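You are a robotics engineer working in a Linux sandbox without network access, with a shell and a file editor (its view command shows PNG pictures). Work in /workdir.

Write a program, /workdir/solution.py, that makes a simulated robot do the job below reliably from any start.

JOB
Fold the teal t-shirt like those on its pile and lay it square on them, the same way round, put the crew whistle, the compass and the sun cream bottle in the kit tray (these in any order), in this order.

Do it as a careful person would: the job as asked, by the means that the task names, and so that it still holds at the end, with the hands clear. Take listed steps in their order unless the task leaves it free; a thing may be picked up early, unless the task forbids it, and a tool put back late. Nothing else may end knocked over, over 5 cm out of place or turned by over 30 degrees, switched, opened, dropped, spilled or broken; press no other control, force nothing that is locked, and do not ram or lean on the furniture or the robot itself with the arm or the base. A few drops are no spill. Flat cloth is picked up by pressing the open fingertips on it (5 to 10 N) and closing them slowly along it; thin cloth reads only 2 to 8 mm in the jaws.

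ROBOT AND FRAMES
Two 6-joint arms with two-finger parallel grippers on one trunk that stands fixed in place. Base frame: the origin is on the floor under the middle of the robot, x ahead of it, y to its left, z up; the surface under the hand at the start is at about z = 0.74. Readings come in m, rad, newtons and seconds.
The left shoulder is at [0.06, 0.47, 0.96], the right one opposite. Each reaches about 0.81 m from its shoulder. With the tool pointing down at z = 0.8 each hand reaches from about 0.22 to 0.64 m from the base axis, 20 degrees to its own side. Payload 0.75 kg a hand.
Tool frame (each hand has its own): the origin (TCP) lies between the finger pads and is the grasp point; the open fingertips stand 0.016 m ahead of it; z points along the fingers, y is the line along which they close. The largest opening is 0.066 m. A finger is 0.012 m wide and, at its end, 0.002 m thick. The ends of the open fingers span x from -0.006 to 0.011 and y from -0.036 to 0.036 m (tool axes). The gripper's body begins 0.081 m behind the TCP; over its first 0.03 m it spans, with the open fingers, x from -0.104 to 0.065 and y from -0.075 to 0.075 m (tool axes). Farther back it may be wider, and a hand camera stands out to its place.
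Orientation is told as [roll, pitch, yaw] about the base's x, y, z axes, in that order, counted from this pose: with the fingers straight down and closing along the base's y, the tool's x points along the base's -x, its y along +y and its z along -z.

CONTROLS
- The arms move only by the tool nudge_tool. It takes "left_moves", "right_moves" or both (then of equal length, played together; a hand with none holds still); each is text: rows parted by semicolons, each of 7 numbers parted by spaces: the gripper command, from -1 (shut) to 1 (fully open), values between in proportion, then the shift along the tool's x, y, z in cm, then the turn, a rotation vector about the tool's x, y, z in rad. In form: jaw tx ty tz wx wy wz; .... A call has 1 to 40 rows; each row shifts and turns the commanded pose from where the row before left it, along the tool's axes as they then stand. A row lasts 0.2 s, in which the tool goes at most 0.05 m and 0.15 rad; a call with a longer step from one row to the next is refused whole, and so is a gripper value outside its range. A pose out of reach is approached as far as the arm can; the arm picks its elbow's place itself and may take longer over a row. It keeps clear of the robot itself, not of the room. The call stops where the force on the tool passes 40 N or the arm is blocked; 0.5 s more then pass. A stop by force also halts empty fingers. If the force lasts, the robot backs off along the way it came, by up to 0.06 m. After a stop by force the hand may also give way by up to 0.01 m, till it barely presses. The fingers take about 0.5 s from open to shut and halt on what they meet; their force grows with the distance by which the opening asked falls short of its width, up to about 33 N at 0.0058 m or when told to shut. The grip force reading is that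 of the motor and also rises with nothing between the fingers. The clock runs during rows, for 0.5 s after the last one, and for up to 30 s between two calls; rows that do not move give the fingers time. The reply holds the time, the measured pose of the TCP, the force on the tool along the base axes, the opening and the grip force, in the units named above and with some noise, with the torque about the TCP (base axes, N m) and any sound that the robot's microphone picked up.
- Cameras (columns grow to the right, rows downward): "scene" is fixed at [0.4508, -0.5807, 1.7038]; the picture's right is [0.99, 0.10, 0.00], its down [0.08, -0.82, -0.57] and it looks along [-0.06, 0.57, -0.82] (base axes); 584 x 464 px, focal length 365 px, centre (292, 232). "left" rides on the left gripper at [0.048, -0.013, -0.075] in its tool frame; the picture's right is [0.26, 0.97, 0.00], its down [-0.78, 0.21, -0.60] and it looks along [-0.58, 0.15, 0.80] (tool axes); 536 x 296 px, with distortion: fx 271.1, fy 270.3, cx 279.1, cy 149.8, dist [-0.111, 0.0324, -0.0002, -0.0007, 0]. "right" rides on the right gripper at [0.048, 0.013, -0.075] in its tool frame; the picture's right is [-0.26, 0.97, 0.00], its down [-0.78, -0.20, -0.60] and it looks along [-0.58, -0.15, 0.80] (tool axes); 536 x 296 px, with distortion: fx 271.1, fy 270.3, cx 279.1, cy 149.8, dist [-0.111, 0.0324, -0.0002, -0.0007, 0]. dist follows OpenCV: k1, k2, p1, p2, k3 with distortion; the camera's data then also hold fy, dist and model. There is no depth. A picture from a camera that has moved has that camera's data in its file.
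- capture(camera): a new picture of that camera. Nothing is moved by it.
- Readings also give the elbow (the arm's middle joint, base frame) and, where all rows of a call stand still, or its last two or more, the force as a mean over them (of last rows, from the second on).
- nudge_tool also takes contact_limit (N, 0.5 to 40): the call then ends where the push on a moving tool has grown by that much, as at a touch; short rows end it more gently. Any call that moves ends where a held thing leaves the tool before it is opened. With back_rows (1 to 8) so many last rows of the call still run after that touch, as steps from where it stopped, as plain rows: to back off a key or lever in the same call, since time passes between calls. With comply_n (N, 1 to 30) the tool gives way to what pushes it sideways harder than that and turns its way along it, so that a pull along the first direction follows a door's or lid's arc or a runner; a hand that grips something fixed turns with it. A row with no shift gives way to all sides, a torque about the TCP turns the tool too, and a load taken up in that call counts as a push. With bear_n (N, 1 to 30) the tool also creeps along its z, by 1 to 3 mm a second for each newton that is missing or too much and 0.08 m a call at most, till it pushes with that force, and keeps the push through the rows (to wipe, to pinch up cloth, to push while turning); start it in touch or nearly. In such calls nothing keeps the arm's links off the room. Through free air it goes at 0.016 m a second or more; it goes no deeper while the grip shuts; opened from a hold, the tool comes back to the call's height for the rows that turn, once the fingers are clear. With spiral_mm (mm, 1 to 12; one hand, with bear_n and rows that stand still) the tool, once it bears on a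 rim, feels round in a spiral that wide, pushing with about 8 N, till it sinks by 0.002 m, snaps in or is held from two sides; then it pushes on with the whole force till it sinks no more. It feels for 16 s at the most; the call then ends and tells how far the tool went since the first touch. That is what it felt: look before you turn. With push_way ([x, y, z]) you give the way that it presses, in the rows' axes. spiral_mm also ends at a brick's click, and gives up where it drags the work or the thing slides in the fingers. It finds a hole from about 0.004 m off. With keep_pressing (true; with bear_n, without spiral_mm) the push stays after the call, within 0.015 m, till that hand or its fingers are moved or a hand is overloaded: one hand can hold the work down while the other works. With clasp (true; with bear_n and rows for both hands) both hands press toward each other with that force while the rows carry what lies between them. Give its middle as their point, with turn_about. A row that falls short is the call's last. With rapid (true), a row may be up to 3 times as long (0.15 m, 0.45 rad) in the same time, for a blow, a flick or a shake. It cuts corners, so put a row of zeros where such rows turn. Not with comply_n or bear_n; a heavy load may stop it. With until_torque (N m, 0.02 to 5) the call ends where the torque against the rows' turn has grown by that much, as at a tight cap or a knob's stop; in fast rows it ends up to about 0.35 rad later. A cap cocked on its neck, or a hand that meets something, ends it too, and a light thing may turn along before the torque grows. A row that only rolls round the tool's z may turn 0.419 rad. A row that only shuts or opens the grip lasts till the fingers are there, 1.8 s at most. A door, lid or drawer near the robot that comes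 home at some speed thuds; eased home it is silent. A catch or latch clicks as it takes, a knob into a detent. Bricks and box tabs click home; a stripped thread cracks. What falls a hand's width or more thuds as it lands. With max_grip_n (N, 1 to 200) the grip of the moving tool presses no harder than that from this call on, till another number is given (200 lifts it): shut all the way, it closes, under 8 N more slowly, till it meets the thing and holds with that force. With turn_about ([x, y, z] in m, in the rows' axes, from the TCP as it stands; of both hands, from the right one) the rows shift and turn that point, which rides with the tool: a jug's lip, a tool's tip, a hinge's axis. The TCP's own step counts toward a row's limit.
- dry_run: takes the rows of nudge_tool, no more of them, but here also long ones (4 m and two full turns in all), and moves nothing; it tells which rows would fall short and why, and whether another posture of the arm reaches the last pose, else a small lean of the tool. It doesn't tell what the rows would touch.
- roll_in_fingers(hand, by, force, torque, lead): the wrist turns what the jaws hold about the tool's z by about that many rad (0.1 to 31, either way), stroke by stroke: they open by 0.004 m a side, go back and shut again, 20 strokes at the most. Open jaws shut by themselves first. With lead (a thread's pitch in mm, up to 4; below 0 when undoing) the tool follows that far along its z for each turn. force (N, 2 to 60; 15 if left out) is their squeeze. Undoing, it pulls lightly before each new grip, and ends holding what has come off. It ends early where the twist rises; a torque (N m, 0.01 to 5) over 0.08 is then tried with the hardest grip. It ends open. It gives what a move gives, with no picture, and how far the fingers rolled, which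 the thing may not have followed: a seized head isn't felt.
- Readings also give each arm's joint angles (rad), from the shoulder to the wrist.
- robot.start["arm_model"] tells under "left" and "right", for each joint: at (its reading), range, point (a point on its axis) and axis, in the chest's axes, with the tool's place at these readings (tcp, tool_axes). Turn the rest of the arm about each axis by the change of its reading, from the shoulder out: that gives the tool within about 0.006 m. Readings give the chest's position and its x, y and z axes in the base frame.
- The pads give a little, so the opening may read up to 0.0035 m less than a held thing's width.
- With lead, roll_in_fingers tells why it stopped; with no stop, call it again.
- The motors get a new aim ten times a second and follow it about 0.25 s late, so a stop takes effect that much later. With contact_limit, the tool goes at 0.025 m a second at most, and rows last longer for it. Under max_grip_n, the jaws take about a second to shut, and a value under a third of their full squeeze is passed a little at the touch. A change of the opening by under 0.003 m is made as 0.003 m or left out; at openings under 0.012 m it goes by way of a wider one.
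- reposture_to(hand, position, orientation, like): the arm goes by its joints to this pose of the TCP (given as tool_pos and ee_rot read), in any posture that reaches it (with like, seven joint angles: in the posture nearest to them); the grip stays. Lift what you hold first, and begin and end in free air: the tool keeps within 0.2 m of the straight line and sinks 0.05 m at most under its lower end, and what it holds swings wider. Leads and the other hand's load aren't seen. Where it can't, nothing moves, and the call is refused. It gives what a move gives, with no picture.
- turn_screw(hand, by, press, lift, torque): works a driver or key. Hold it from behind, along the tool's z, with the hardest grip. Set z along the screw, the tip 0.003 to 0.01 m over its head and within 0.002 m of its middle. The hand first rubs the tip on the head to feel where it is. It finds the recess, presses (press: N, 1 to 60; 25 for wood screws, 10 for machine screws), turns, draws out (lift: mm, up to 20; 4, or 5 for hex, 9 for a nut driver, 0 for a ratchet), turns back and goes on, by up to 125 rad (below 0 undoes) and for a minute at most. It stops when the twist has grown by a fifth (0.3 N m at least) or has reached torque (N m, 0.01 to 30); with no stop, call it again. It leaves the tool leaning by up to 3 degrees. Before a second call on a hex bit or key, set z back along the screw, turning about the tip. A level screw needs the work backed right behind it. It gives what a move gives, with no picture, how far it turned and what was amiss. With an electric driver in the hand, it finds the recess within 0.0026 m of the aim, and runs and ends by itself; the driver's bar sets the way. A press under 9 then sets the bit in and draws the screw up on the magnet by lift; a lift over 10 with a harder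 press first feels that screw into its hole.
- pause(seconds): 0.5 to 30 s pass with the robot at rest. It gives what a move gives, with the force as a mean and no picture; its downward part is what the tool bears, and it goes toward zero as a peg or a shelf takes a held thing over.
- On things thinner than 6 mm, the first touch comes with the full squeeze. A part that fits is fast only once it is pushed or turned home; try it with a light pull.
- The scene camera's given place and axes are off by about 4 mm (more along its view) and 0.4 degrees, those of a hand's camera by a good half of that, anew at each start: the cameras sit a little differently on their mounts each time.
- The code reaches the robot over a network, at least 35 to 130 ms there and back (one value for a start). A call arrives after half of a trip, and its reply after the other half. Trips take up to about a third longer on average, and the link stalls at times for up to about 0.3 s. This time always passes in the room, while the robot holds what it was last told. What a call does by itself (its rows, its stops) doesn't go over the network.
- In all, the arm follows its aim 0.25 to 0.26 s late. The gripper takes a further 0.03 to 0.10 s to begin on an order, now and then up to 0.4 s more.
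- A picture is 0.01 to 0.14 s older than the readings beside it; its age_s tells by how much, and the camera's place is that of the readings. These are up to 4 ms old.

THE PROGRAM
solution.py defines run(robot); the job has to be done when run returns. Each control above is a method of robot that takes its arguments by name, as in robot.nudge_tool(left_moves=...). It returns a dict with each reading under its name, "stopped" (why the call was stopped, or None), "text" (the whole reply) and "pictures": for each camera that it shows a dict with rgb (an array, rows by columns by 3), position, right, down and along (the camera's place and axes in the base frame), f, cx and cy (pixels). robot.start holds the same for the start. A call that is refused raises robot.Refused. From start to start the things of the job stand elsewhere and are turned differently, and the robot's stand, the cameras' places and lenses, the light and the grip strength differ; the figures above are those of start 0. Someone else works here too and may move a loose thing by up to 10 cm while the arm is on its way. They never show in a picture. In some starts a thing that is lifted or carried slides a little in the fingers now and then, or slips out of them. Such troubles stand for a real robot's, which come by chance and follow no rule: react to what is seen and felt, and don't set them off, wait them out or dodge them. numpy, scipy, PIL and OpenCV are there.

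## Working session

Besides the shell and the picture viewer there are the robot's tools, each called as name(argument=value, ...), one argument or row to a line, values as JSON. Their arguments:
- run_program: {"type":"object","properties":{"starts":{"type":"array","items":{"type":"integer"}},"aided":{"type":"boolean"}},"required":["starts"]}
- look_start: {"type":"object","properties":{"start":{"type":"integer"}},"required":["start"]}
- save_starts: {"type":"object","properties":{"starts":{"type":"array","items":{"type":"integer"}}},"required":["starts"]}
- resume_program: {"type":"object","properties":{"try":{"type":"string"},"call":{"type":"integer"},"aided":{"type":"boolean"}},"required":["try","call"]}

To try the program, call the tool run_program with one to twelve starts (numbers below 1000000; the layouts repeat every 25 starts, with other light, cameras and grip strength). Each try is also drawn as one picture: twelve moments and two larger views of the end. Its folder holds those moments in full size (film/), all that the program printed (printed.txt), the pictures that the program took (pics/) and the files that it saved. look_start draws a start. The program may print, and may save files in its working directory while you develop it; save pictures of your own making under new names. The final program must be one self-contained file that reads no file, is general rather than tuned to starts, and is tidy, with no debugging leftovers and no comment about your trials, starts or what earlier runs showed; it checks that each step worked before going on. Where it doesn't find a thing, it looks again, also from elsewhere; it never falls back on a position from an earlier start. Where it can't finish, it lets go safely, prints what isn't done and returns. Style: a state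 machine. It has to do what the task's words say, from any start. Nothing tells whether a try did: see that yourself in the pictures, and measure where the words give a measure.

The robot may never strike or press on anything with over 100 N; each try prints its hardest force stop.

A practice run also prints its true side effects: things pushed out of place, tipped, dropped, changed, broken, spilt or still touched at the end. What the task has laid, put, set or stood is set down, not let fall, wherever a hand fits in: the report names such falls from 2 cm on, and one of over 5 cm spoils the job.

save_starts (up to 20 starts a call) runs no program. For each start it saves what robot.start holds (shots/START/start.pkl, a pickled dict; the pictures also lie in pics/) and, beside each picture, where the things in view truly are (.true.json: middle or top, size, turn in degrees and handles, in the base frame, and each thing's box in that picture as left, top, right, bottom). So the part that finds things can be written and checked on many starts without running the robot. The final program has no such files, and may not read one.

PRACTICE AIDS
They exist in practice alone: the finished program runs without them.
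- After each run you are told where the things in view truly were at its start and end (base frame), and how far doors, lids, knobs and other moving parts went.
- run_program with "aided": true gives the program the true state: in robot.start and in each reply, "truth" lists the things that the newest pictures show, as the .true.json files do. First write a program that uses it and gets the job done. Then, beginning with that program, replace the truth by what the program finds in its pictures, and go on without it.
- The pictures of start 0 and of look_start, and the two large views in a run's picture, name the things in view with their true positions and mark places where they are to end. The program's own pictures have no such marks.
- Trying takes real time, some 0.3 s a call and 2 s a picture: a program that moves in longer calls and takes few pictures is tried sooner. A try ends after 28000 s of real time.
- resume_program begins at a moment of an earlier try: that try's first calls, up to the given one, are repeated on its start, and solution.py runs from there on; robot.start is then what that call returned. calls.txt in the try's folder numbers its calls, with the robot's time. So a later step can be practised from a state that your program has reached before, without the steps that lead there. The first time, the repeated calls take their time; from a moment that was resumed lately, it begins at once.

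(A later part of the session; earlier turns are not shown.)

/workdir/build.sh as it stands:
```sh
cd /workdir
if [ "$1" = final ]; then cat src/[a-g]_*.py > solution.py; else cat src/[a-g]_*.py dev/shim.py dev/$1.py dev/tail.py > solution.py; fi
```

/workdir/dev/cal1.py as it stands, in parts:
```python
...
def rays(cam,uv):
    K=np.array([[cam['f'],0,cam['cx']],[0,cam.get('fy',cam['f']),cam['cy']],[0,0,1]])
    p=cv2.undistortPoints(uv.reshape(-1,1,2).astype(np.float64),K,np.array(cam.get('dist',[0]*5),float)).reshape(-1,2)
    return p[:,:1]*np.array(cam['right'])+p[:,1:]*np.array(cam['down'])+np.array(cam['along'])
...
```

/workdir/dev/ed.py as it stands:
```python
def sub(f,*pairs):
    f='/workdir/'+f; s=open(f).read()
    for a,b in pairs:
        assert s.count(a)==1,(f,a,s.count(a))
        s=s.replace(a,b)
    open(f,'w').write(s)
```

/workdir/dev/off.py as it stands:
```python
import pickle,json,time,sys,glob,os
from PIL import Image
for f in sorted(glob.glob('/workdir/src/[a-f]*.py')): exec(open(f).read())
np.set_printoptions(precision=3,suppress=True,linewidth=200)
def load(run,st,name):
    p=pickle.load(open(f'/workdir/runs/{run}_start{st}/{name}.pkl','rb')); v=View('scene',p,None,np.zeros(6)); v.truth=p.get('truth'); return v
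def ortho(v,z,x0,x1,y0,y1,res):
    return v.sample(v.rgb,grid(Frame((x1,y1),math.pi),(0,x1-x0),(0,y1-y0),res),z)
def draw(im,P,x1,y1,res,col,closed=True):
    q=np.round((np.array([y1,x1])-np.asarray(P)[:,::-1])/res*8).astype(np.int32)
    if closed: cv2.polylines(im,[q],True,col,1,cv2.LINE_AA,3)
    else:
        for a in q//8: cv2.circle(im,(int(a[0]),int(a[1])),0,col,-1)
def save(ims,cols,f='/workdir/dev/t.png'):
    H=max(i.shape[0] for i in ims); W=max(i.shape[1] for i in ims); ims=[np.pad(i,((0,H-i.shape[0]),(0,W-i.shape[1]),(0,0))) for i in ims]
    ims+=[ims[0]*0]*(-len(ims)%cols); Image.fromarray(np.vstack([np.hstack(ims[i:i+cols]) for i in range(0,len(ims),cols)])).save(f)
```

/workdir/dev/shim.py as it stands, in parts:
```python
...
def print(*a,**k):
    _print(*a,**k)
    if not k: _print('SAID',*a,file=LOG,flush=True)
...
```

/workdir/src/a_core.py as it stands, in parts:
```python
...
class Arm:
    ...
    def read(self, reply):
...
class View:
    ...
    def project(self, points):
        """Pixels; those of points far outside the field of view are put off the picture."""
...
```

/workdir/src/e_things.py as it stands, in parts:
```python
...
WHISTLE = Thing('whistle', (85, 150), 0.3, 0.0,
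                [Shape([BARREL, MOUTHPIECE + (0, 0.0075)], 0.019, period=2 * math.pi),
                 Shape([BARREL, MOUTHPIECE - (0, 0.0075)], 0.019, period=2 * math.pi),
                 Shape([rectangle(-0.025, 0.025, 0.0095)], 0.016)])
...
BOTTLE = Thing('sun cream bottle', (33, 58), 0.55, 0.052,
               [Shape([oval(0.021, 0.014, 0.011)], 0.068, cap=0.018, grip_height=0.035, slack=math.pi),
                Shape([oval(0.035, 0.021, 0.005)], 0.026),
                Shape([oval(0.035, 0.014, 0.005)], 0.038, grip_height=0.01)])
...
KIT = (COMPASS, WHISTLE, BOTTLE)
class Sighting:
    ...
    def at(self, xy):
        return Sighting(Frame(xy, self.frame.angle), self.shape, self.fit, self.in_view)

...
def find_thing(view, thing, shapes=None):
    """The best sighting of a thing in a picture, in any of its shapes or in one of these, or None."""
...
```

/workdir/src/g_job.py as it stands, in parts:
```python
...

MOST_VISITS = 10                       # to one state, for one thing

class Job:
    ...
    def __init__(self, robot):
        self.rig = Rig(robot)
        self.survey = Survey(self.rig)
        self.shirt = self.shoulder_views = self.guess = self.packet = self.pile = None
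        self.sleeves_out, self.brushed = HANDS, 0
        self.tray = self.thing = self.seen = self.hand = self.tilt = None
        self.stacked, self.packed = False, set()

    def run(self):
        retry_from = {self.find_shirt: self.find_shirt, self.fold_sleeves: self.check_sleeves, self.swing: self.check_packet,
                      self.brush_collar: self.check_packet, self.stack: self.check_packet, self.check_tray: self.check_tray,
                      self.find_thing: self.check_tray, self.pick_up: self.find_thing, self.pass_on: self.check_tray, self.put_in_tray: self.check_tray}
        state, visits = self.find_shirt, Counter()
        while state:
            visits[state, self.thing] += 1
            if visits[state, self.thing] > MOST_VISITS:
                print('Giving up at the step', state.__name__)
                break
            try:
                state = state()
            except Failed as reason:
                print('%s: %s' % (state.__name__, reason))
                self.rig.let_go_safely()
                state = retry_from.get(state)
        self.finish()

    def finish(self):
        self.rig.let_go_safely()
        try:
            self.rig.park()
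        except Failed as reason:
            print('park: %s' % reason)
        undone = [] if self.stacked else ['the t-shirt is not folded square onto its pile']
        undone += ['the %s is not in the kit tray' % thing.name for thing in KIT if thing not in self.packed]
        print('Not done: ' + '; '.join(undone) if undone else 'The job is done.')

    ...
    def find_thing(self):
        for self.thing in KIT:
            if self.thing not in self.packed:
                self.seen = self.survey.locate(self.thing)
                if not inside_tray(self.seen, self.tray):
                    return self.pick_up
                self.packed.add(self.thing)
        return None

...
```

```bash
cd /workdir && cat src/d_transfer.py; cat dev/full.py; cat dev/shim.py dev/tail.py
```

```text
# ---------------------------------------------------------------- stacking the shirt

PILE_TOP = TABLE + 0.042
PILE_LENGTH, PILE_WIDTH = 0.229, 0.189
GRIP_TO_PIVOT = 0.175                  # a packet drawn by its fold turns about a point this far behind the grip
PIVOT_AT = (0.44, 0.025)               # where it has room to turn
OVERSWING = 0.22                       # how much farther it turns than the hand
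SWING_DRIFT = 0.025                    # how far it would drift toward the hand's side in each quarter turn
SIDE_GRIP = 0.107                      # how far from the fold the packet's side is pinched
BALANCE = 0.12                         # drawn from this far from the fold, it would follow without turning
DRAG_STRETCH = 0.022                   # how much the pinched side gives when the packet is drawn by it


class Packet:
    """A folded shirt. Its frame has its origin in the middle of the fold, and u points to the collar."""

    def __init__(self, frame, length=PILE_LENGTH, width=PILE_WIDTH):
        self.frame, self.length, self.width = frame, length, width
        self.middle = frame.moved(u=length / 2)

    def distance(self, xy):
        return np.linalg.norm(np.maximum(0, np.abs(self.middle.local(xy)) - (self.length / 2, self.width / 2)))


def measure_packet(view, guess, z):
    """The folded shirt that lies about at this frame with its edges at this height, or None."""
    frame, fit = fit_outline([view], guess, rectangle(0, 0.4, PILE_WIDTH / 2), (0.07, 0.0), 0.16, z, turn_spread=0.2)
    sides = np.array([side_of(view, frame, (-1, 0), (-0.03, -0.05), (0.03, 0.05), z),
                      side_of(view, frame, (0, 1), (0.02, 0.06), (0.2, 0.13), z),
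                      side_of(view, frame, (1, 0), (0.16, -0.025), (0.28, 0.025), z - 0.008) + 0.011,
                      side_of(view, frame, (0, -1), (0.02, -0.13), (0.2, -0.06), z)])
    sides = np.where(np.isnan(sides), (PILE_LENGTH - 0.008, PILE_WIDTH) * 2 - np.roll(sides, 2), sides)
    if fit.sum() < 0.12 or np.isnan(sides).any():
        return None
    fold, left, collar, right = sides
    return Packet(frame.moved(-fold, (left - right) / 2), fold + collar, left + right)


def lettering_angle(view, frame, z):
    """How far the line of white letters near the fold is turned against a packet's frame; None if it isn't seen."""
    places = grid(frame, (0.025, 0.085), (-0.075, 0.075), 0.0015)
    red = view.sample(view.rgb[..., 0].astype(np.float32), places, z)
    cloth = view.sample(cloth_and_table(view)[0], places, z) > 0
    if cloth.mean() < 0.4:
        return None
    letters = frame.local(places[red > max(1.5 * np.median(red[cloth]), (np.median(red[cloth]) + red.max()) / 2)])

    def sharpness(angle):
        counts = np.histogram(letters @ heading(angle), 120, (-0.005, 0.115))[0]
        return (np.diff(cv2.GaussianBlur(counts[None].astype(float), (0, 0), 1.5)) ** 2).sum()

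    return max(np.arange(-0.25, 0.25, 0.005), key=sharpness) if len(letters) > 150 else None


def find_packet(rig, guess):
    """Looks for the folded shirt from above, from one side and if need be from others."""
    rig.make_room('right')
    for yaw in (-1.57, -0.7, 0.2):
        packet = measure_packet(rig.look_down('right', guess.at(0.11, 0), 1.16, yaw), guess, TABLE + 0.012)
        if packet:
            return packet
    raise Failed('the folded shirt is not to be seen')


def find_pile(rig, guess, beside):
    """Looks for the pile where it was last seen, and then all over the table to the right of a line."""
    outline, z = rectangle(0, PILE_LENGTH - 0.008, PILE_WIDTH / 2), PILE_TOP - 0.008
    spots = [np.array(spot) for spot in ((0.38, -0.33), (0.38, -0.52), (0.56, -0.35), (0.56, -0.55))]
    if guess:
        spots.insert(0, guess.middle.origin)
    rig.make_room('right')
    for _ in range(7):
        spot = spots.pop(0) if len(spots) > 1 else spots[0]
        view = rig.look_down('right', spot, 1.18)
        frame = find_shape(view, outline, z, 0.7, (0.15, -0.8), (0.85, beside))
        pile = frame and measure_packet(view, frame, z)
        if pile and np.linalg.norm(pile.middle.origin - spot) < 0.035:
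            middle = pile.middle.moved(angle=(lettering_angle(view, pile.frame, PILE_TOP) or 0.0) - 0.01)
            return Packet(middle.moved(u=-PILE_LENGTH / 2))
        if frame:
            spots.insert(0, frame.at(PILE_LENGTH / 2, 0))
    raise Failed('the pile is not to be seen')


def swing_path(arm, fold, angle):
    """Frames of the grip as the packet is drawn out and then round, by the arm's side, till its collar points this way."""
    pivot, path = fold.moved(u=0.01 + GRIP_TO_PIVOT), []
    while len(path) < 80 and (rest := abs(wrap(pivot.angle - angle)) - OVERSWING) > 1e-3:
        ahead = pivot.moved(u=-0.015)
        if pivot.origin[0] < PIVOT_AT[0] and pivot.u[0] < -0.5 and arm.radius(ahead.at(-GRIP_TO_PIVOT, 0)) < 0.705:
            aside = wrap(math.atan2(pivot.origin[1] - PIVOT_AT[1], -0.25) - pivot.angle)
            pivot = ahead.moved(angle=np.clip(aside, -0.05, 0.05) * (arm.side > 0))
        else:
            step = min(0.1, rest) * arm.side
            pivot = Frame(pivot.at(-0.001, 0) - (0.0, SWING_DRIFT * step * abs(pivot.u[0])), pivot.angle + step)
        path.append(pivot.moved(u=-GRIP_TO_PIVOT))
    return path


def swing_round(rig, packet, angle):
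    """Draws the packet round by its fold till it heads this way. Gives the frame where it should then lie."""
    hand = rig.nearer_hand(packet.frame.origin - (0.0, 0.015))
    arm, inset = rig.arms[hand], 0.036
    fold = Frame(packet.frame.origin, wrap(packet.frame.angle + arm.side * math.pi / 2) - arm.side * math.pi / 2)
    across = arm.side * math.pi / 2

    def plan(hand, view):
        outward = np.sign(fold.v @ (fold.origin - arm.shoulder[:2])) * np.clip(8 * (arm.radius(fold.origin) - 0.59), 0, 0.7)
        edge = side_of(view, fold, (-1, 0), (-0.03, -0.03), (0.05, 0.03), TABLE + 0.01) if view else 0.0
        return Pinch(fold.at(inset - np.nan_to_num(edge), 0), -fold.u, fold.angle + across, inset + 0.018, fold.u * 0.04 + fold.v * outward, 14.0, 0.02)

    rig.make_room(hand)
    pinch_up(rig, [hand], plan)
    grips = swing_path(arm, fold, angle)
    path = [arm.goal.but(z=TABLE + 0.028)] + [Pose(grip.origin, TABLE + 0.028, grip.angle + across) for grip in grips]
    onward = -grips[-1].u
    draw(rig, {hand: path + [path[-1].but(z=TABLE + 0.018, by=onward * 0.005, lean=onward * 0.1)]}, 0.025)
    let_go(rig, {hand: onward}, 0.01)
    return Frame(grips[-1].at(-0.03, 0), angle)


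def brush_collar(rig, packet):
    """Strokes the fingertips over the packet toward the neck, which lays down a collar that has curled back."""
    hand = rig.nearer_hand(packet.frame.at(packet.length, 0))
    rig.make_room(hand)
    stroke = [Pose(packet.frame.at(u, 0), TABLE + height, packet.frame.angle, gap=0.036)
              for u, height in ((0.08, 0.14), (0.08, 0.04), (0.16, 0.026), (0.25, 0.016), (0.26, 0.1))]
    rig.move({hand: [rig.arms[hand].goal.but(z=max(0.88, rig.arms[hand].goal.z))] + stroke[:1]})
    rig.move({hand: stroke[1:]}, step=0.02)


def draw_onto(rig, packet, pile):
    """Draws the packet by its right side up over the pile's edge and across it."""
    arm, inset, frame = rig.arms['right'], 0.044, packet.middle

    def plan(hand, view):
        edge = side_of(view, frame, (0, -1), (-0.04, -0.13), (0.04, -0.03), TABLE + 0.01) if view else np.nan
        edge = packet.width / 2 if np.isnan(edge) else edge
        return Pinch(packet.frame.at(SIDE_GRIP, inset - edge), -frame.v, frame.angle, inset + 0.018, frame.v * 0.13,
                     force=11.5, thickness=0.02, least=0.005)

    pinch_up(rig, ['right'], plan)
    grip_u, grip_v = frame.local(arm.tip)
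    end = grip_v - DRAG_STRETCH
    places = [(PILE_WIDTH / 2 + 0.04, 0.075), (PILE_WIDTH / 2 - 0.04, 0.075), (end + 0.05, 0.05), (end, 0.022), (end + 0.01, 0.02)]
    twist = np.clip(13 * (grip_u + packet.length / 2 - BALANCE), -0.2, 0.2)
    path = [Pose(pile.middle.at(grip_u - 0.005, v), PILE_TOP + height, pile.frame.angle + twist) for v, height in places]
    draw(rig, {'right': [arm.goal.but(z=TABLE + 0.03)] + path}, 0.02)
    let_go(rig, {'right': -pile.frame.v}, 0.025)


def lie_on_pile(view, pile):
    """How far the cloth reaches beyond the pile's edges, and how far the top lettering is turned (None if not seen)."""
    beyond = np.array([pile.distance(place) for place in cloth_outline(view, PILE_TOP)[1]] + [0.0] * 10)
    return np.sort(beyond[beyond < 0.2])[-10], lettering_angle(view, pile.frame.moved(u=0.025), PILE_TOP + 0.02)
# faked drops, to exercise the recovery: (thing, which carry of it, where along the way, tilt of the hand)
FAULTS={500:('bottle',0,0.7,(0.7,0)),501:('bottle',0,0.85,(0,0.7)),502:('bottle',1,0.45,(0.6,0.3)),503:('bottle',1,0.95,(0.0,0.7)),504:('bottle',1,'rim',(0,0)),
        510:('compass',0,'rim',(0,0)),513:('compass',0,0.2,(0.9,0.0)),515:('whistle',0,'rim',(0,0)),516:('whistle',0,0.2,(0.0,0.9)),517:('whistle',0,0.1,(0.9,0.0)),
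        519:('tray',0,0,0)}
_jcarry=Job.carry; COUNT=Counter()
def jcarry(self,via,poses):
    key=self.thing.name.split()[-1]; n=COUNT[key]; COUNT[key]+=1; f=FAULTS.get(START); rig=self.rig; arm=rig.arms[self.hand]
    if f and f[0]=='tray' and sum(COUNT.values())==1:
        self.tray=self.tray.at(self.tray.frame.origin+(0.045,0.0)); poses=[p.but(by=(0.045,0)) for p in poses]; log('FAULT tray')
    if f and f[:2]==(key,n):
        end=min(poses,key=lambda p:abs(p.yaw-arm.goal.yaw)); route=[arm.goal.xy]+via+[end.xy]; P=np.vstack([np.linspace(a,b,100) for a,b in zip(route,route[1:])])
        p=min(P,key=self.tray.distance) if f[2]=='rim' else P[int(f[2]*len(P))]; up=0.04 if f[2]=='rim' or self.tray.distance(p)<0.07 else 0.025
        rig.move({self.hand:[arm.goal.but(up=up)]+[arm.goal.but(up=up,xy=v) for v in via]+[arm.goal.but(up=up,xy=p),arm.goal.but(up=up,xy=p,lean=f[3])]},step=0.025)
        rig.grip([self.hand],OPEN); rig.move({self.hand:[arm.goal.shifted((0,0,-0.09))]}); log('FAULT',key,p)
        self.survey.seen[self.thing]=self.seen.at(p); raise Failed('faked slip')
    end=_jcarry(self,via,poses)
    if G.state=='put_in_tray':
        rig.look('scene'); pickle.dump(vars(self.tray.frame),open('tray_%d.pk'%sum(os.path.exists('put_in_tray_s%d.pkl'%k) for k in range(1,20)),'wb'))
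    return end
Job.carry=jcarry

# ================= dev shim
import os, re, time, pickle, traceback, sys as _sys
from PIL import Image
np.set_printoptions(precision=3, suppress=True, linewidth=200)
LOG=open('log.txt','w'); T0=time.time()
def log(*a): print(*a,file=LOG,flush=True)
_print=print
def print(*a,**k):
    _print(*a,**k)
    if not k: _print('SAID',*a,file=LOG,flush=True)
START=int(re.findall(r'start(\d+)',os.getcwd())[-1]) if 'start' in os.getcwd() else 0
_move,_look,_take,_init,_correct,_clears=Rig.move,Rig.look,Rig.take,Rig.__init__,Rig.correct,Rig.clears_body
class G: n=0; truth=None; rig=None; state=''
def init(s,robot):
    if 'arm_model' not in robot.start: robot.start['arm_model']=pickle.load(open('/workdir/shots/0/start.pkl','rb'))['arm_model']
    _init(s,robot); G.truth=robot.start.get('truth'); G.rig=s
def take(s,reply):
    G.n+=1
    for l in reply['text'].split('\n'):
        if any(w in l for w in ('short','sound','heard','reach','body','thud')): log('      !',l[:230])
    if reply.get('stopped'): log('      ! STOP',reply['stopped'][:150])
    return _take(s,reply)
def move(s,paths,*a,**k):
    f=_sys._getframe(1)
    try: return _move(s,paths,*a,**k)
    finally:
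        for h in paths:
            A=s.arms[h]
            log(f"{f.f_code.co_name[:10]:10s} c{G.n} t={s.reply['time']:.0f}/{time.time()-T0:.0f} {h[0]} {np.round(A.tip,3)} e={np.round((A.tip-paths[h][-1].point)*1000)} yaw={A.goal.yaw:.1f} tilt={math.degrees(math.acos(min(1,-A.axes[2,2]))):.0f} F={np.round(A.force)} gap={A.gap}")
def clears(s,hand,pose):
    ok=_clears(s,hand,pose); G.n+=1
    if not ok: log('   body',pose.point,round(pose.yaw,2),pose.lean)
    return ok
def thing(name):
    c=[t for t in G.truth or [] if t['name']==name and 'centre' in t]
    return max(c,key=lambda t:t['centre'][2]) if c else None
def look(s,camera,name=None):
    out=s.robot.capture(camera=camera); G.n+=1; v=View(camera,out['pictures'][camera],s.arms.get(camera),s.errors[camera]); name=name or f'{G.state}_{camera[0]}'
    k=0
    while os.path.exists(f'{name}{k}.pkl'): k+=1
    name=f'{name}{k}'; p=dict(out['pictures'][camera]); p.update(position=v.position,right=v.axes[:,0],down=v.axes[:,1],along=v.axes[:,2],truth=out.get('truth'))
    pickle.dump(p,open(name+'.pkl','wb')); v.name=name; log('   pic',name,'c%d'%G.n)
    if out.get('truth'): G.truth=out['truth']
    return v
def correct(s,errors):
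    pickle.dump(errors,open('errors.pkl','wb')); _correct(s,errors)
Rig.move,Rig.look,Rig.take,Rig.__init__,Rig.correct,Rig.clears_body=move,look,take,init,correct,clears
def spy(name,show):
    f=globals()[name]
    def g(*a,**k):
        r=f(*a,**k); t=show(r,*a)
        if t is not None: log('  ',name,t)
        return r
    globals()[name]=g
fr=lambda f:'(%.3f,%.3f,%.2f)'%(*f.origin,f.angle)
spy('press_and_close',lambda r,rig,p:'PINCH %s %s'%(G.state,{h[0]:rig.arms[h].gap for h in p}))
spy('measure_packet',lambda r,v,g,z:'%s %s L=%.3f W=%.3f rel %s %.2f'%(v.name,fr(r.frame),r.length,r.width,g.local(r.frame.origin),wrap(r.frame.angle-g.angle)) if r else 'NONE')
spy('find_thing',lambda r,v,t,*a:'%s %s %s shape%d fit=%.2f view=%.2f'%(v.name,t.name[:7],fr(r.frame),t.shapes.index(r.shape),r.fit,r.in_view) if r else None)
spy('calibrate',lambda r,*a:'%s %s'%(fr(r[0]),{k:round(float(v),2) for k,v in r[2].items()}))
spy('lie_on_pile',lambda r,*a:'STACK %s'%(r,))
spy('pick_up',lambda r,rig,h,t,*a:'PICK %s tilt %.2f gap %s'%(t.name,r,rig.arms[h].gap))
def wrap_state(n):
    f=getattr(Job,n)
    def g(self):
        G.state=n; log('STATE',n,'c%d'%G.n)
        pickle.dump({k:(vars(v) if isinstance(v,Frame) else (vars(v.frame),v.length,v.width)) for k,v in vars(self).items() if isinstance(v,(Frame,Packet))},open(n+'_state.pk','wb'))
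        r=f(self)
        return r
    g.__name__=n; setattr(Job,n,g)
for n in 'find_shirt fold_hem fold_sleeves check_sleeves fold_in_half check_packet swing brush_collar stack check_stack find_thing pick_up pass_on put_in_tray check_tray'.split():
    if hasattr(Job,n): wrap_state(n)

_run=run
def run(robot):
    try: _run(robot)
    except Exception:
        import traceback; log('CRASH',traceback.format_exc())
```

```bash
cd /workdir && python - <<'E'
import sys; sys.path.insert(0,'dev')
from ed import sub
sub('src/g_job.py',
("MOST_VISITS = 10 ","MOST_VISITS = 8  "),
("self.stacked, self.packed = False, set()","self.stacked, self.packed, self.to_pack = False, set(), list(KIT)"),
("""        retry_from = {self.find_shirt: self.find_shirt, self.fold_sleeves: self.check_sleeves, self.swing: self.check_packet,
                      self.brush_collar: self.check_packet, self.stack: self.check_packet, self.check_tray: self.check_tray,
                      self.find_thing: self.check_tray, self.pick_up: self.find_thing, self.pass_on: self.check_tray, self.put_in_tray: self.check_tray}
""","""        retry_from = {self.find_shirt: self.find_shirt, self.fold_sleeves: self.check_sleeves, self.pick_up: self.find_thing,
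                      **dict.fromkeys((self.swing, self.brush_collar, self.stack), self.check_packet),
                      **dict.fromkeys((self.check_tray, self.find_thing, self.pass_on, self.put_in_tray), self.check_tray)}
"""),
("""                print('Giving up at the step', state.__name__)
                break
""","""                print('%s: tried too often' % state.__name__)
                state = self.give_up
"""),
("""    def finish(self):
""","""    def give_up(self):
        \"\"\"Leaves a thing of the kit that cannot be packed and goes on with the next. Anything else ends the job.\"\"\"
        if not self.thing:
            return None
        self.to_pack.remove(self.thing)
        self.thing = None
        return self.check_tray

    def finish(self):
"""),
("for self.thing in KIT:","for self.thing in self.to_pack:"))
E
cat dev/tw.py; cat dev/fake2.py; ls runs | tail -15
```

```text
"""tw.py runs... : detector against the truth on saved wrist views"""
exec(open('/workdir/dev/off.py').read()); exec(open('/workdir/src/e_things.py').read())
N={'whistle':'crew whistle'}; R={}; bad=[]
for d in sorted(sum((glob.glob(f'/workdir/runs/{r}_start*') for r in sys.argv[1].split(',')),[])):
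    run,st=os.path.basename(d).split('_start'); done=[]
    for f in sorted(sum((glob.glob(f'{d}/{p}*.pkl') for p in sys.argv[2].split(',')),[]),key=os.path.getmtime):
        name=os.path.basename(f)[:-4]; v=load(run,st,name); sc='_s' in name[-4:]; v.arm=None if sc else True
        T={t['name']:t for t in v.truth or [] if 'centre' in t}
        key=np.r_[v.position,v.axes[:,0]*0.1,sum(np.array(t['centre']) for t in T.values() if 'shirt' not in t['name'])+np.zeros(3)]
        if any(np.abs(key-k).max()<0.004 for k in done): continue
        done.append(key)
        for th in KIT+(TRAY,):
            n=N.get(th.name,th.name); t=T.get(n); s=find_thing(v,th); kind=(n[:7],'scene' if sc else name[:4])
            vis=False
            if t:
                p=v.project(np.array(t['centre'])); m=5 if sc else 60 if th is TRAY else 30; vis=m<p[0]<v.rgb.shape[1]-m and m<p[1]<(v.rgb.shape[0] if sc else 215)-m
            if not s:
                if vis: R.setdefault(kind,[]).append(None); bad.append(f'{run}/{st}:{name}:{n[:6]}:miss')
                continue
            if not t: bad.append(f'{run}/{st}:{name}:{n[:6]}:ghost{s.fit:.2f}/{s.in_view:.2f}'); continue
            o=np.vstack(s.shape.outlines); e=np.linalg.norm(s.frame.at(*(o.min(0)+o.max(0))/2)-t['centre'][:2])
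            a=abs(math.degrees(wrap(s.frame.angle-math.radians(t['yaw']+90*(th is TRAY)),math.pi))) if s.shape.period else 0
            if vis: R.setdefault(kind,[]).append((e*1000,a,s.fit,s.in_view))
            if (vis and not sc and (e>0.012 or a>20 or s.fit<0.65)) or e>0.05 or (th is BOTTLE and (s.shape is th.shapes[1])!=(t['centre'][2]<0.77) and not sc): bad.append(f'{run}/{st}:{name}:{n[:6]}:e{e*1000:.0f}a{a:.0f}f{s.fit:.2f}v{s.in_view:.2f}s{th.shapes.index(s.shape)}')
for k,v in sorted(R.items()):
    g=np.array([x for x in v if x] or [[0]*4]); print(k,sum(map(bool,v)),'/',len(v),'median',np.median(g,0).round(2),'max',g.max(0)[:2].round(),'fit min',g[:,2].min().round(2))
print(len(bad),' '.join(bad[:int(os.environ.get('M',40))]))
"""fake2.py start [slip] [move]: stand-in with painted pictures"""
import sys; sys.path.insert(0,'/workdir/dev')
from fake import *
import cv2, math
class Fake2(Fake):
    def setup(s,m,n,opts):
        s.m=m; s.opts=opts; T={}
        for cam in ('left','right','scene'):
            for t in json.load(open(f'/workdir/shots/{n}/pics/000_{cam}.true.json'))['things']:
                if 'centre' in t and (t['name'] not in T or t['centre'][2]>=T[t['name']]['centre'][2]): T[t['name']]=t
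        F=lambda k,d=0: m.Frame(T[k]['centre'][:2],math.radians(T[k]['yaw']+d))
        s.items={m.TRAY:F('kit tray',90),m.WHISTLE:F('crew whistle'),m.COMPASS:F('compass'),m.BOTTLE:F('sun cream bottle')}
        s.pile=F('folded teal t-shirt',90) if 'folded teal t-shirt' in T else m.Frame((0.35,-0.4),0.0)
        s.shirt=m.Frame(np.mean(T['teal t-shirt']['own_corners'][:2],0)[:2],0); s.cloth=s.shirt.world(m.OUTLINE); s.cz=0.743; s.held={}; s.mount={}
        for h in m.HANDS:
            p=s.start['pictures'][h]; P,R=s.pose(h); s.mount[h]=(R.T@(np.array(p['position'])-P),[R.T@np.array(p[k]) for k in ('right','down','along')])
    def pose(s,h): return np.array(s.st[h+'_tool_pos']),Rot.from_euler('xyz',s.st[h+'_ee_rot']).as_matrix()@R0
    def nudge_tool(s,**kw):
        m=s.m; out=Fake.nudge_tool(s,**kw)
        for h in m.HANDS:
            if h+'_moves' not in kw: continue
            P,R=s.pose(h); yaw=-math.atan2(R[0,1],R[1,1]); shut=s.st[h+'_finger_gap']<0.005
            if h in s.held:
                t,l,a=s.held[h]; f=m.Frame(P[:2],yaw); s.items[t]=m.Frame(f.at(*l),yaw+a)
                if not shut: del s.held[h]; print('  set',t.name,np.round(s.items[m.TRAY].local(s.items[t].origin),3),'z',round(P[2]-0.756,3))
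                elif 'slip' in s.opts and P[2]>0.79: s.opts.remove('slip'); del s.held[h]; s.st[h+'_finger_gap']=0.0; s.items[t]=s.items[t].moved(0.1,0.05); out=dict(s.st,stopped='slipped')
            elif shut and m.G.state=='pick_up':
                s.st[h+'_finger_gap']=0.0
                for t in m.KIT:
                    if np.linalg.norm(s.items[t].origin-P[:2])<0.015: s.held[h]=(t,m.Frame(P[:2],yaw).local(s.items[t].origin),s.items[t].angle-yaw)
            if h in s.held: s.st[h+'_finger_gap']=s.held[h][0].shapes[0].width()
            out[h+'_finger_gap']=s.st[h+'_finger_gap']
        st=m.G.state; y=s.shirt.origin[1]; R=m.rectangle(0,0.22,0.094)
        if st=='pick_up' and 'move' in s.opts: s.opts.remove('move'); s.items[m.COMPASS]=s.items[m.COMPASS].moved(0.06,0.05)
        if st=='fold_hem': s.cloth=m.Frame((0.187,y),0).world(m.OUTLINE)
        if st=='check_sleeves': s.cloth=m.Frame((0.187,y),0).world(np.vstack([[(0,0.09)],m.SHOULDERS,[(0,-0.09)]]))
        if st=='fold_in_half': s.cloth=m.Frame((0.49,y),3.1).world(R); s.cz=0.752
        if st=='swing': s.cloth=m.Frame((0.25,y),s.pile.angle).world(R)
        if st=='stack': s.cloth=s.pile.moved(-0.11).world(R); s.cz=0.79
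        return out
    def capture(s,camera):
        m=s.m; s.calls+=1; p=dict(s.start['pictures'][camera])
        if camera!='scene':
            P,R=s.pose(camera); p['position']=P+R@s.mount[camera][0]
            for k,a in zip(('right','down','along'),s.mount[camera][1]): p[k]=R@a
        v=m.View('scene',p,None,np.zeros(6)); H,W=v.rgb.shape[:2]; im=np.full((H,W,3),(200,180,145),np.uint8)
        rays=v.rays(np.dstack(np.meshgrid(np.arange(W),np.arange(H))))@v.axes.T
        for poly,z in ((s.pile.world(m.rectangle(-0.1145,0.105,0.0945)),0.775),(s.cloth,s.cz)):
            top=np.zeros((1200,1600),np.uint8); cv2.fillPoly(top,[np.round((poly+(0,0.8))[:,::-1]*1000).astype(np.int32)],1)
            q=((m.meet_level(v.position,rays,z)+(0,0.8))*1000).reshape(H,W,2).astype(np.float32); im[cv2.remap(top,q[...,1],q[...,0],0)>0]=(35,110,120)
        for t,c in ((m.TRAY,(190,186,180)),(m.WHISTLE,(60,150,60)),(m.COMPASS,(170,50,40)),(m.BOTTLE,(200,150,30))):
            if (np.r_[s.items[t].origin,0.75]-v.position)@v.axes[:,2]>0.1: im[t.shapes[0].silhouette(v,s.items[t],np.zeros(2),(W,H))]=c
        p['rgb']=cv2.GaussianBlur(im,(0,0),0.7); return dict(text='',pictures={camera:p})
n=int(sys.argv[1]); d=f'/tmp/fake_start{n}'; os.system(f'rm -rf {d}'); os.makedirs(d); os.chdir(d)
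sp=importlib.util.spec_from_file_location('sol','/workdir/solution.py'); m=importlib.util.module_from_spec(sp); sp.loader.exec_module(m)
f=Fake2(n); f.setup(m,n,sys.argv[2:]); m.run(f); print('time',round(f.st['time']),'calls',f.calls); os.system('grep -A25 CRASH log.txt | tail -8')
038_start421
038_start423
038_start424
039_start500
039_start501
039_start502
039_start503
039_start504
039_start510
039_start513
039_start515
039_start516
039_start517
039_start519
039_start520
```

```bash
cd /workdir && cat > dev/shp.py <<'E'
exec(open('/workdir/dev/off.py').read()); exec(open('/workdir/src/e_things.py').read())
from collections import Counter
C=Counter(); odd=[]
for d in sorted(sum((glob.glob(f'/workdir/runs/{r}') for r in sys.argv[1].split(',')),[])):
    run,st=os.path.basename(d).split('_start')
    for f in sorted(sum((glob.glob(f'{d}/{p}*.pkl') for p in ('find_thing_[lr]','check_tray_[lr]')),[]),key=os.path.getmtime):
        name=os.path.basename(f)[:-4]; v=load(run,st,name); v.arm=True
        T={t['name']:t for t in v.truth or [] if 'centre' in t}
        for th,n in ((WHISTLE,'crew whistle'),(BOTTLE,'sun cream bottle')):
            s=find_thing(v,th); t=T.get(n)
            if not s or not t: continue
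            if np.linalg.norm(v.project(np.array(t['centre']))-(268,120))>130: continue
            i=th.shapes.index(s.shape); C[n,i]+=1
            if (th is WHISTLE and i==2) or (th is BOTTLE and i>0) or len(sys.argv)>2:
                o=np.vstack(s.shape.outlines); e=np.linalg.norm(s.frame.at(*(o.min(0)+o.max(0))/2)-t['centre'][:2])
                odd.append(f"{run}/{st}:{name} {n[:6]} s{i} fit{s.fit:.2f} v{s.in_view:.2f} e{e*1000:.0f} z{t['centre'][2]:.4f}")
print(C); print('\n'.join(odd))
E
python dev/shp.py '038_*,034_*'; python dev/shp.py 039_start516 all
```

```text
Counter({('crew whistle', 0): 133, ('sun cream bottle', 0): 69, ('crew whistle', 1): 1})

Counter({('crew whistle', 2): 70, ('crew whistle', 1): 10, ('sun cream bottle', 0): 10, ('crew whistle', 0): 4})
039/516:check_tray_l0 crew w s0 fit0.81 v1.00 e6 z0.7500
039/516:find_thing_l0 crew w s0 fit0.82 v0.88 e1 z0.7500
039/516:check_tray_l1 crew w s0 fit0.84 v1.00 e5 z0.7500
039/516:find_thing_l1 crew w s0 fit0.87 v1.00 e6 z0.7500
039/516:check_tray_l2 crew w s2 fit0.82 v1.00 e5 z0.7460
039/516:find_thing_l2 crew w s2 fit0.88 v1.00 e4 z0.7460
039/516:find_thing_l3 crew w s2 fit0.87 v1.00 e4 z0.7460
039/516:find_thing_l4 crew w s2 fit0.86 v1.00 e5 z0.7460
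039/516:find_thing_l5 crew w s2 fit0.87 v1.00 e2 z0.7460
039/516:find_thing_l6 crew w s2 fit0.86 v1.00 e5 z0.7460
039/516:find_thing_l7 crew w s2 fit0.86 v1.00 e4 z0.7460
039/516:find_thing_l8 crew w s1 fit0.93 v0.71 e7 z0.7460
039/516:find_thing_r2 sun cr s0 fit0.93 v0.95 e9 z0.7830
039/516:check_tray_l3 crew w s2 fit0.83 v1.00 e4 z0.7460
039/516:find_thing_l13 crew w s2 fit0.86 v1.00 e3 z0.7460
039/516:find_thing_l14 crew w s2 fit0.88 v1.00 e4 z0.7460
039/516:find_thing_l15 crew w s2 fit0.87 v1.00 e5 z0.7460
039/516:find_thing_l16 crew w s2 fit0.87 v1.00 e4 z0.7460
039/516:find_thing_l17 crew w s2 fit0.87 v1.00 e5 z0.7460
039/516:find_thing_l18 crew w s2 fit0.86 v1.00 e4 z0.7460
039/516:find_thing_l19 crew w s1 fit0.93 v0.72 e8 z0.7460
039/516:find_thing_r7 sun cr s0 fit0.91 v0.99 e9 z0.7830
039/516:check_tray_l4 crew w s2 fit0.84 v1.00 e4 z0.7460
039/516:find_thing_l24 crew w s2 fit0.86 v1.00 e4 z0.7460
039/516:find_thing_l25 crew w s2 fit0.88 v1.00 e4 z0.7460
039/516:find_thing_l26 crew w s2 fit0.87 v1.00 e5 z0.7460
039/516:find_thing_l27 crew w s2 fit0.88 v1.00 e4 z0.7460
039/516:find_thing_l28 crew w s2 fit0.86 v1.00 e4 z0.7460
039/516:find_thing_l29 crew w s2 fit0.86 v1.00 e4 z0.7460
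039/516:find_thing_l30 crew w s1 fit0.88 v0.44 e8 z0.7460
039/516:find_thing_r12 sun cr s0 fit0.91 v1.00 e9 z0.7830
039/516:check_tray_l5 crew w s2 fit0.80 v1.00 e3 z0.7460
039/516:find_thing_l35 crew w s2 fit0.87 v1.00 e4 z0.7460
039/516:find_thing_l36 crew w s2 fit0.86 v1.00 e3 z0.7460
039/516:find_thing_l37 crew w s2 fit0.88 v1.00 e4 z0.7460
039/516:find_thing_l38 crew w s2 fit0.86 v1.00 e4 z0.7460
039/516:find_thing_l39 crew w s2 fit0.86 v1.00 e5 z0.7460
039/516:find_thing_l40 crew w s2 fit0.86 v1.00 e4 z0.7460
039/516:find_thing_l41 crew w s1 fit0.90 v0.63 e8 z0.7460
039/516:find_thing_r17 sun cr s0 fit0.91 v1.00 e10 z0.7830
039/516:check_tray_l6 crew w s2 fit0.84 v1.00 e3 z0.7460
039/516:find_thing_l46 crew w s2 fit0.87 v1.00 e4 z0.7460
039/516:find_thing_l47 crew w s2 fit0.88 v1.00 e4 z0.7460
039/516:find_thing_l48 crew w s2 fit0.87 v1.00 e5 z0.7460
039/516:find_thing_l49 crew w s2 fit0.86 v1.00 e4 z0.7460
039/516:find_thing_l50 crew w s2 fit0.87 v1.00 e5 z0.7460
039/516:find_thing_l51 crew w s2 fit0.85 v1.00 e4 z0.7460
039/516:find_thing_l52 crew w s1 fit0.91 v0.70 e8 z0.7460
039/516:find_thing_r22 sun cr s0 fit0.92 v0.99 e9 z0.7830
039/516:check_tray_l7 crew w s2 fit0.80 v1.00 e5 z0.7460
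039/516:find_thing_l57 crew w s2 fit0.87 v1.00 e4 z0.7460
039/516:find_thing_l58 crew w s2 fit0.87 v1.00 e4 z0.7460
039/516:find_thing_l59 crew w s2 fit0.87 v1.00 e4 z0.7460
039/516:find_thing_l60 crew w s2 fit0.87 v1.00 e3 z0.7460
039/516:find_thing_l61 crew w s2 fit0.86 v1.00 e4 z0.7460
039/516:find_thing_l62 crew w s2 fit0.87 v1.00 e4 z0.7460
039/516:find_thing_l63 crew w s1 fit0.93 v0.64 e7 z0.7460
039/516:find_thing_r27 sun cr s0 fit0.92 v0.99 e8 z0.7830
039/516:check_tray_l8 crew w s2 fit0.83 v1.00 e2 z0.7460
039/516:find_thing_l68 crew w s2 fit0.87 v1.00 e4 z0.7460
039/516:find_thing_l69 crew w s2 fit0.88 v1.00 e4 z0.7460
039/516:find_thing_l70 crew w s2 fit0.87 v1.00 e5 z0.7460
039/516:find_thing_l71 crew w s2 fit0.87 v1.00 e5 z0.7460
039/516:find_thing_l72 crew w s2 fit0.87 v1.00 e5 z0.7460
039/516:find_thing_l73 crew w s2 fit0.85 v1.00 e3 z0.7460
039/516:find_thing_l74 crew w s1 fit0.91 v0.76 e9 z0.7460
039/516:find_thing_r32 sun cr s0 fit0.90 v1.00 e9 z0.7830
039/516:check_tray_l9 crew w s2 fit0.83 v1.00 e3 z0.7460
039/516:find_thing_l79 crew w s2 fit0.88 v1.00 e4 z0.7460
039/516:find_thing_l80 crew w s2 fit0.87 v1.00 e3 z0.7460
039/516:find_thing_l81 crew w s2 fit0.88 v1.00 e5 z0.7460
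039/516:find_thing_l82 crew w s2 fit0.87 v1.00 e4 z0.7460
039/516:find_thing_l83 crew w s2 fit0.85 v1.00 e4 z0.7460
039/516:find_thing_l84 crew w s2 fit0.86 v1.00 e5 z0.7460
039/516:find_thing_l85 crew w s1 fit0.94 v0.71 e8 z0.7460
039/516:find_thing_r37 sun cr s0 fit0.93 v0.95 e9 z0.7830
039/516:check_tray_l10 crew w s2 fit0.83 v1.00 e3 z0.7460
039/516:find_thing_l90 crew w s2 fit0.86 v1.00 e3 z0.7460
039/516:find_thing_l91 crew w s2 fit0.87 v1.00 e4 z0.7460
039/516:find_thing_l92 crew w s2 fit0.87 v1.00 e3 z0.7460
039/516:find_thing_l93 crew w s2 fit0.87 v1.00 e3 z0.7460
039/516:find_thing_l94 crew w s2 fit0.88 v1.00 e4 z0.7460
039/516:find_thing_l95 crew w s2 fit0.85 v1.00 e4 z0.7460
039/516:find_thing_l96 crew w s1 fit0.92 v0.61 e8 z0.7460
039/516:find_thing_r42 sun cr s0 fit0.93 v0.99 e9 z0.7830
039/516:check_tray_l11 crew w s2 fit0.83 v1.00 e4 z0.7460
039/516:find_thing_l101 crew w s2 fit0.86 v1.00 e3 z0.7460
039/516:find_thing_l102 crew w s2 fit0.87 v1.00 e4 z0.7460
039/516:find_thing_l103 crew w s2 fit0.87 v1.00 e5 z0.7460
039/516:find_thing_l104 crew w s2 fit0.88 v1.00 e4 z0.7460
039/516:find_thing_l105 crew w s2 fit0.87 v1.00 e5 z0.7460
039/516:find_thing_l106 crew w s2 fit0.85 v1.00 e3 z0.7460
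039/516:find_thing_l107 crew w s1 fit0.88 v0.50 e8 z0.7460
039/516:find_thing_r47 sun cr s0 fit0.92 v0.99 e9 z0.7830
```

```bash
cd /workdir && echo > /tmp/empty.py && cp dev/full.py dev/faults_old.py && echo > dev/full.py && bash build.sh full && python dev/fake2.py 3 slip move 2>&1 | tail -12
```

```text
pick_up: the compass is no longer where it was
put_in_tray: a move was stopped: slipped
  set compass [0.014 0.051] z 0.005
  set whistle [ 0.003 -0.024] z -0.003
  set sun cream bottle [-0.15  -0.367] z 0.011
  set sun cream bottle [-0.037  0.003] z 0.031
Not done: the t-shirt is not folded square onto its pile
time 288 calls 179
```

```bash
cd /workdir && grep -h STACK runs/03[89]_start*/log.txt | sed 's/np.float64//g' | awk '{print $3,$4}' | tr '\n' ' '; echo; awk 'length>130{print FILENAME":"FNR": "length}' src/*.py; cat dev/q.py | head -30
```

```text
((0.01283823753471415), (0.015000000000000235)) ((0.007634628170700819), (0.050000000000000266)) ((0.016848614779349652), (2.220446049250313e-16)) ((0.01869616002704723), (2.220446049250313e-16)) ((0.01739647443096469), (-0.04999999999999982)) ((0.010162012488173139), (2.220446049250313e-16)) ((0.006658597389593332), (0.015000000000000235)) ((0.015706648585569388), (2.220446049250313e-16)) ((0.019496558686333307), (0.11000000000000032)) ((0.013059944734561652), (0.010000000000000231)) ((0.015770318033063363), (2.220446049250313e-16)) ((0.026383729418345006), (-0.05499999999999983)) ((0.015597283634060752), (0.060000000000000275)) ((0.011526780248636542), (2.220446049250313e-16)) ((0.010716509098548002), (2.220446049250313e-16)) ((0.012405796016743617), (0.025000000000000244)) ((0.008742725605399917), (0.03500000000000025)) ((0.01415426117228065), (0.025000000000000244)) ((0.01955837932680131), (0.04500000000000026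)) ((0.016174309076785548), (0.015000000000000235)) ((0.020221361149567865), (2.220446049250313e-16)) ((0.010601889875321), (2.220446049250313e-16)) ((0.016027171559794953), (-0.004999999999999782)) ((0.010716183111686858), (-0.009999999999999787)) 
src/a_core.py:167: 132
src/a_core.py:346: 139
src/c_cloth.py:8: 135
src/c_cloth.py:69: 134
src/c_cloth.py:145: 132
src/d_transfer.py:112: 152
src/d_transfer.py:147: 131
src/e_things.py:80: 139
src/e_things.py:89: 137
src/e_things.py:146: 156
src/f_kit.py:37: 144
src/f_kit.py:59: 146
src/f_kit.py:70: 133
src/f_kit.py:71: 141
src/g_job.py:63: 131
src/g_job.py:84: 140
"""q.py run : the true lie of the shirt by stage (mm, in the frame of the packet's fold->neck or of the pile)"""
exec(open('/workdir/dev/off.py').read())
def shirt(T): return [t for t in T if t['name']=='teal t-shirt'][0]
def piles(T): return sorted([t for t in T if t['name']=='folded teal t-shirt' and 'centre' in t],key=lambda t:t['centre'][2])
def lie(S):
    C=np.array(S['corners'])[:,:2]; n=np.array(S['neck'][:2]); o=np.argsort(np.linalg.norm(C-n,axis=1)); f=C[o[2:]].mean(0)
    O=np.array(S['own_corners'])[:,:2]; h=O[:2].mean(0); F=Frame(f,math.atan2(*(n-f)[::-1])); return F,F.local(h)*1000,n,h
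rows=[]
for run in sys.argv[1].split(','):
  for d in sorted(glob.glob(f'/workdir/runs/{run}_start*'),key=lambda d:int(d.split('start')[-1])):
    st=d.split('start')[-1]; L=open(d+'/log.txt').read()
    import re
    try:
        T=load(run,st,'check_stack_r0').truth; S=shirt(T)
        pics=[re.search(r'pic (\w+)',b).group(1) for b in L.split('STATE check_packet')[1:]]
        T0=[load(run,st,p).truth for p in pics]; P0=[p for p in (piles(load(run,st,os.path.basename(f)[:-4]).truth) for f in sorted(glob.glob(d+'/check_packet_r*.pkl'))) if p][0]
    except Exception as e: print(st,'none'); continue
    P=piles(T) or P0; top=P[-1]; F=Frame(top['centre'][:2],math.radians(top['yaw']+90)); C=F.local(np.array(S['corners']))*1000; C=C[np.argsort(np.arctan2(C[:,1],C[:,0]))]
    hand=re.search(r'swing_roun|draw +c\d+ \S+ (\w)',L.split('STATE swing')[1]).group(1)
    A,B,D=lie(shirt(T0[0])),lie(shirt(T0[-1])),lie(S); mv=-1000*F.local(np.array(P0[-1]['centre']))
    i=lambda x:' '.join('%d'%round(a) for a in np.ravel(x))
    print(f"{st} {hand} pile{F.angle:+.2f} hem_v {A[1][1]:+.0f} {B[1][1]:+.0f} {D[1][1]:+.0f} hem_u {A[1][0]:.0f} | pre {i(F.local(B[0].origin)*1000+(105,0))} {wrap(B[0].angle-F.angle):+.2f} | top{wrap(D[0].angle-F.angle):+.2f} neck {i(F.local(D[2])*1000)} hem {i(F.local(D[3])*1000)} C {i(C)} z{S['top_z']:.3f} slab {i(mv)}")
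    rows.append(np.r_[A[1][1],B[1][1],D[1][1],100*wrap(D[0].angle-F.angle),F.local(D[2])*1000,C.ravel(),1000*S['top_z']])
print('mean',np.mean(rows,0).round()); print('std ',np.std(rows,0).round())
```

```bash
cd /workdir && python dev/q.py 038,039 | cut -d'|' -f1,3 | sed 's/hem_v.*|/|/' ; python - <<'E'
import pickle
p=pickle.load(open('/workdir/runs/039_start504/check_stack_r0.pkl','rb'))
for t in p['truth']:
    if 'shirt' in t['name']: print(t)
E
```

```text
400 l pile+0.23 | top+0.04 neck 104 3 hem 71 -6 C -96 -93 99 -87 84 87 -104 84 z0.824 slab -1 0
405 l pile-0.16 | top+0.08 neck 94 8 hem 69 -1 C -95 -94 97 -75 86 86 -116 78 z0.822 slab 0 0
406 l pile-0.12 | top-0.03 neck 94 -9 hem 72 8 C -86 -94 90 -98 73 101 -112 88 z0.833 slab 0 0
407 l pile+0.12 | top-0.02 neck 108 -4 hem 61 -14 C -102 -97 90 -107 104 85 -106 96 z0.824 slab 0 0
408 l pile-0.17 | top-0.12 neck 104 -6 hem 76 4 C -108 -69 78 -99 92 92 -96 107 z0.819 slab 0 0
409 l pile-0.17 | top-0.06 neck 96 -2 hem 78 -5 C -104 -80 81 -92 88 91 -99 100 z0.823 slab 0 0
411 l pile-0.03 | top-0.01 neck 101 1 hem 70 -1 C -98 -89 89 -87 89 83 -107 94 z0.829 slab 0 0
412 l pile+0.02 | top-0.01 neck 101 0 hem 64 2 C -105 -87 84 -99 95 89 -102 93 z0.826 slab 1 -3
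414 l pile-0.03 | top+0.06 neck 95 7 hem 70 -5 C -97 -98 92 -82 75 99 -117 87 z0.830 slab 0 -7
421 l pile-0.05 | top+0.02 neck 104 7 hem 78 -2 C -92 -91 102 -85 89 91 -104 98 z0.824 slab 0 -1
423 l pile+0.00 | top-0.07 neck 107 0 hem 64 5 C -105 -76 84 -101 103 75 -95 107 z0.825 slab 0 -1
424 l pile-0.14 | top-0.10 neck 107 -16 hem 79 -11 C -100 -91 86 -114 93 88 -96 102 z0.826 slab 0 0
500 l pile+0.24 | top+0.00 neck 101 -1 hem 61 3 C -105 -92 96 -84 88 88 -115 89 z0.823 slab 0 -1
501 l pile-0.02 | top-0.02 neck 95 -2 hem 87 0 C -100 -85 81 -86 88 93 -107 86 z0.824 slab 0 0
502 l pile-0.24 | top-0.00 neck 98 1 hem 61 -5 C -106 -90 86 -98 86 89 -114 93 z0.826 slab 0 0
503 l pile+0.03 | top-0.00 neck 102 -7 hem 66 -12 C -108 -86 98 -91 92 68 -110 75 z0.825 slab 0 0
504 l pile+0.03 | top-0.03 neck 98 0 hem 61 8 C -106 -86 89 -64 92 94 -113 100 z0.824 slab 0 -4
510 l pile+0.30 | top-0.05 neck 105 -2 hem 71 0 C -105 -81 96 -86 83 97 -105 99 z0.821 slab 1 -1
513 l pile+0.16 | top-0.04 neck 104 -5 hem 61 11 C -108 -87 93 -92 87 95 -114 94 z0.822 slab 0 -4
515 l pile+0.10 | top-0.03 neck 102 -1 hem 65 14 C -103 -84 87 -97 90 93 -114 96 z0.822 slab 0 -4
516 l pile+0.26 | top+0.01 neck 101 -5 hem 61 -3 C -99 -100 85 -105 88 75 -114 87 z0.825 slab 0 0
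517 l pile-0.05 | top-0.06 neck 104 -7 hem 58 3 C -103 -83 96 -85 100 90 -107 97 z0.822 slab 0 0
519 l pile-0.28 | top-0.04 neck 100 -7 hem 75 -14 C -101 -86 85 -97 87 89 -98 88 z0.828 slab 0 0
520 r pile-0.05 | top-0.10 neck 105 -13 hem 57 3 C -107 -80 96 -92 96 77 -110 96 z0.825 slab -1 0
mean [  -2.   -2.    1.   -3.  101.   -3. -102.  -88.   90.  -92.   90.   88. -107.   93.  825.]
std  [ 8.  6.  8.  5.  4.  6.  5.  7.  6. 11.  7.  8.  7.  8.  3.]
{'name': 'teal t-shirt', 'centre': [0.338, -0.287, 0.795], 'corners': [[0.25, -0.382, 0.793], [0.444, -0.353, 0.786], [0.442, -0.195, 0.792], [0.237, -0.196, 0.8]], 'top_z': 0.824, 'own_corners': [[0.413, -0.258, 0.791], [0.414, -0.306, 0.794], [0.37, -0.249, 0.791], [0.371, -0.333, 0.805]], 'lies_open': 0.27, 'neck': [0.451, -0.289, 0.79]}
{'name': 'folded teal t-shirt', 'centre': [0.353, -0.292, 0.771], 'size': [0.189, 0.229, 0.021], 'yaw': -88.0, 'tilt': 0, 'foot_top_z': [0.761, 0.782]}
{'name': 'folded teal t-shirt', 'centre': [0.351, -0.285, 0.75], 'size': [0.189, 0.229, 0.021], 'yaw': -91.0, 'tilt': 0, 'foot_top_z': [0.738, 0.762]}
```

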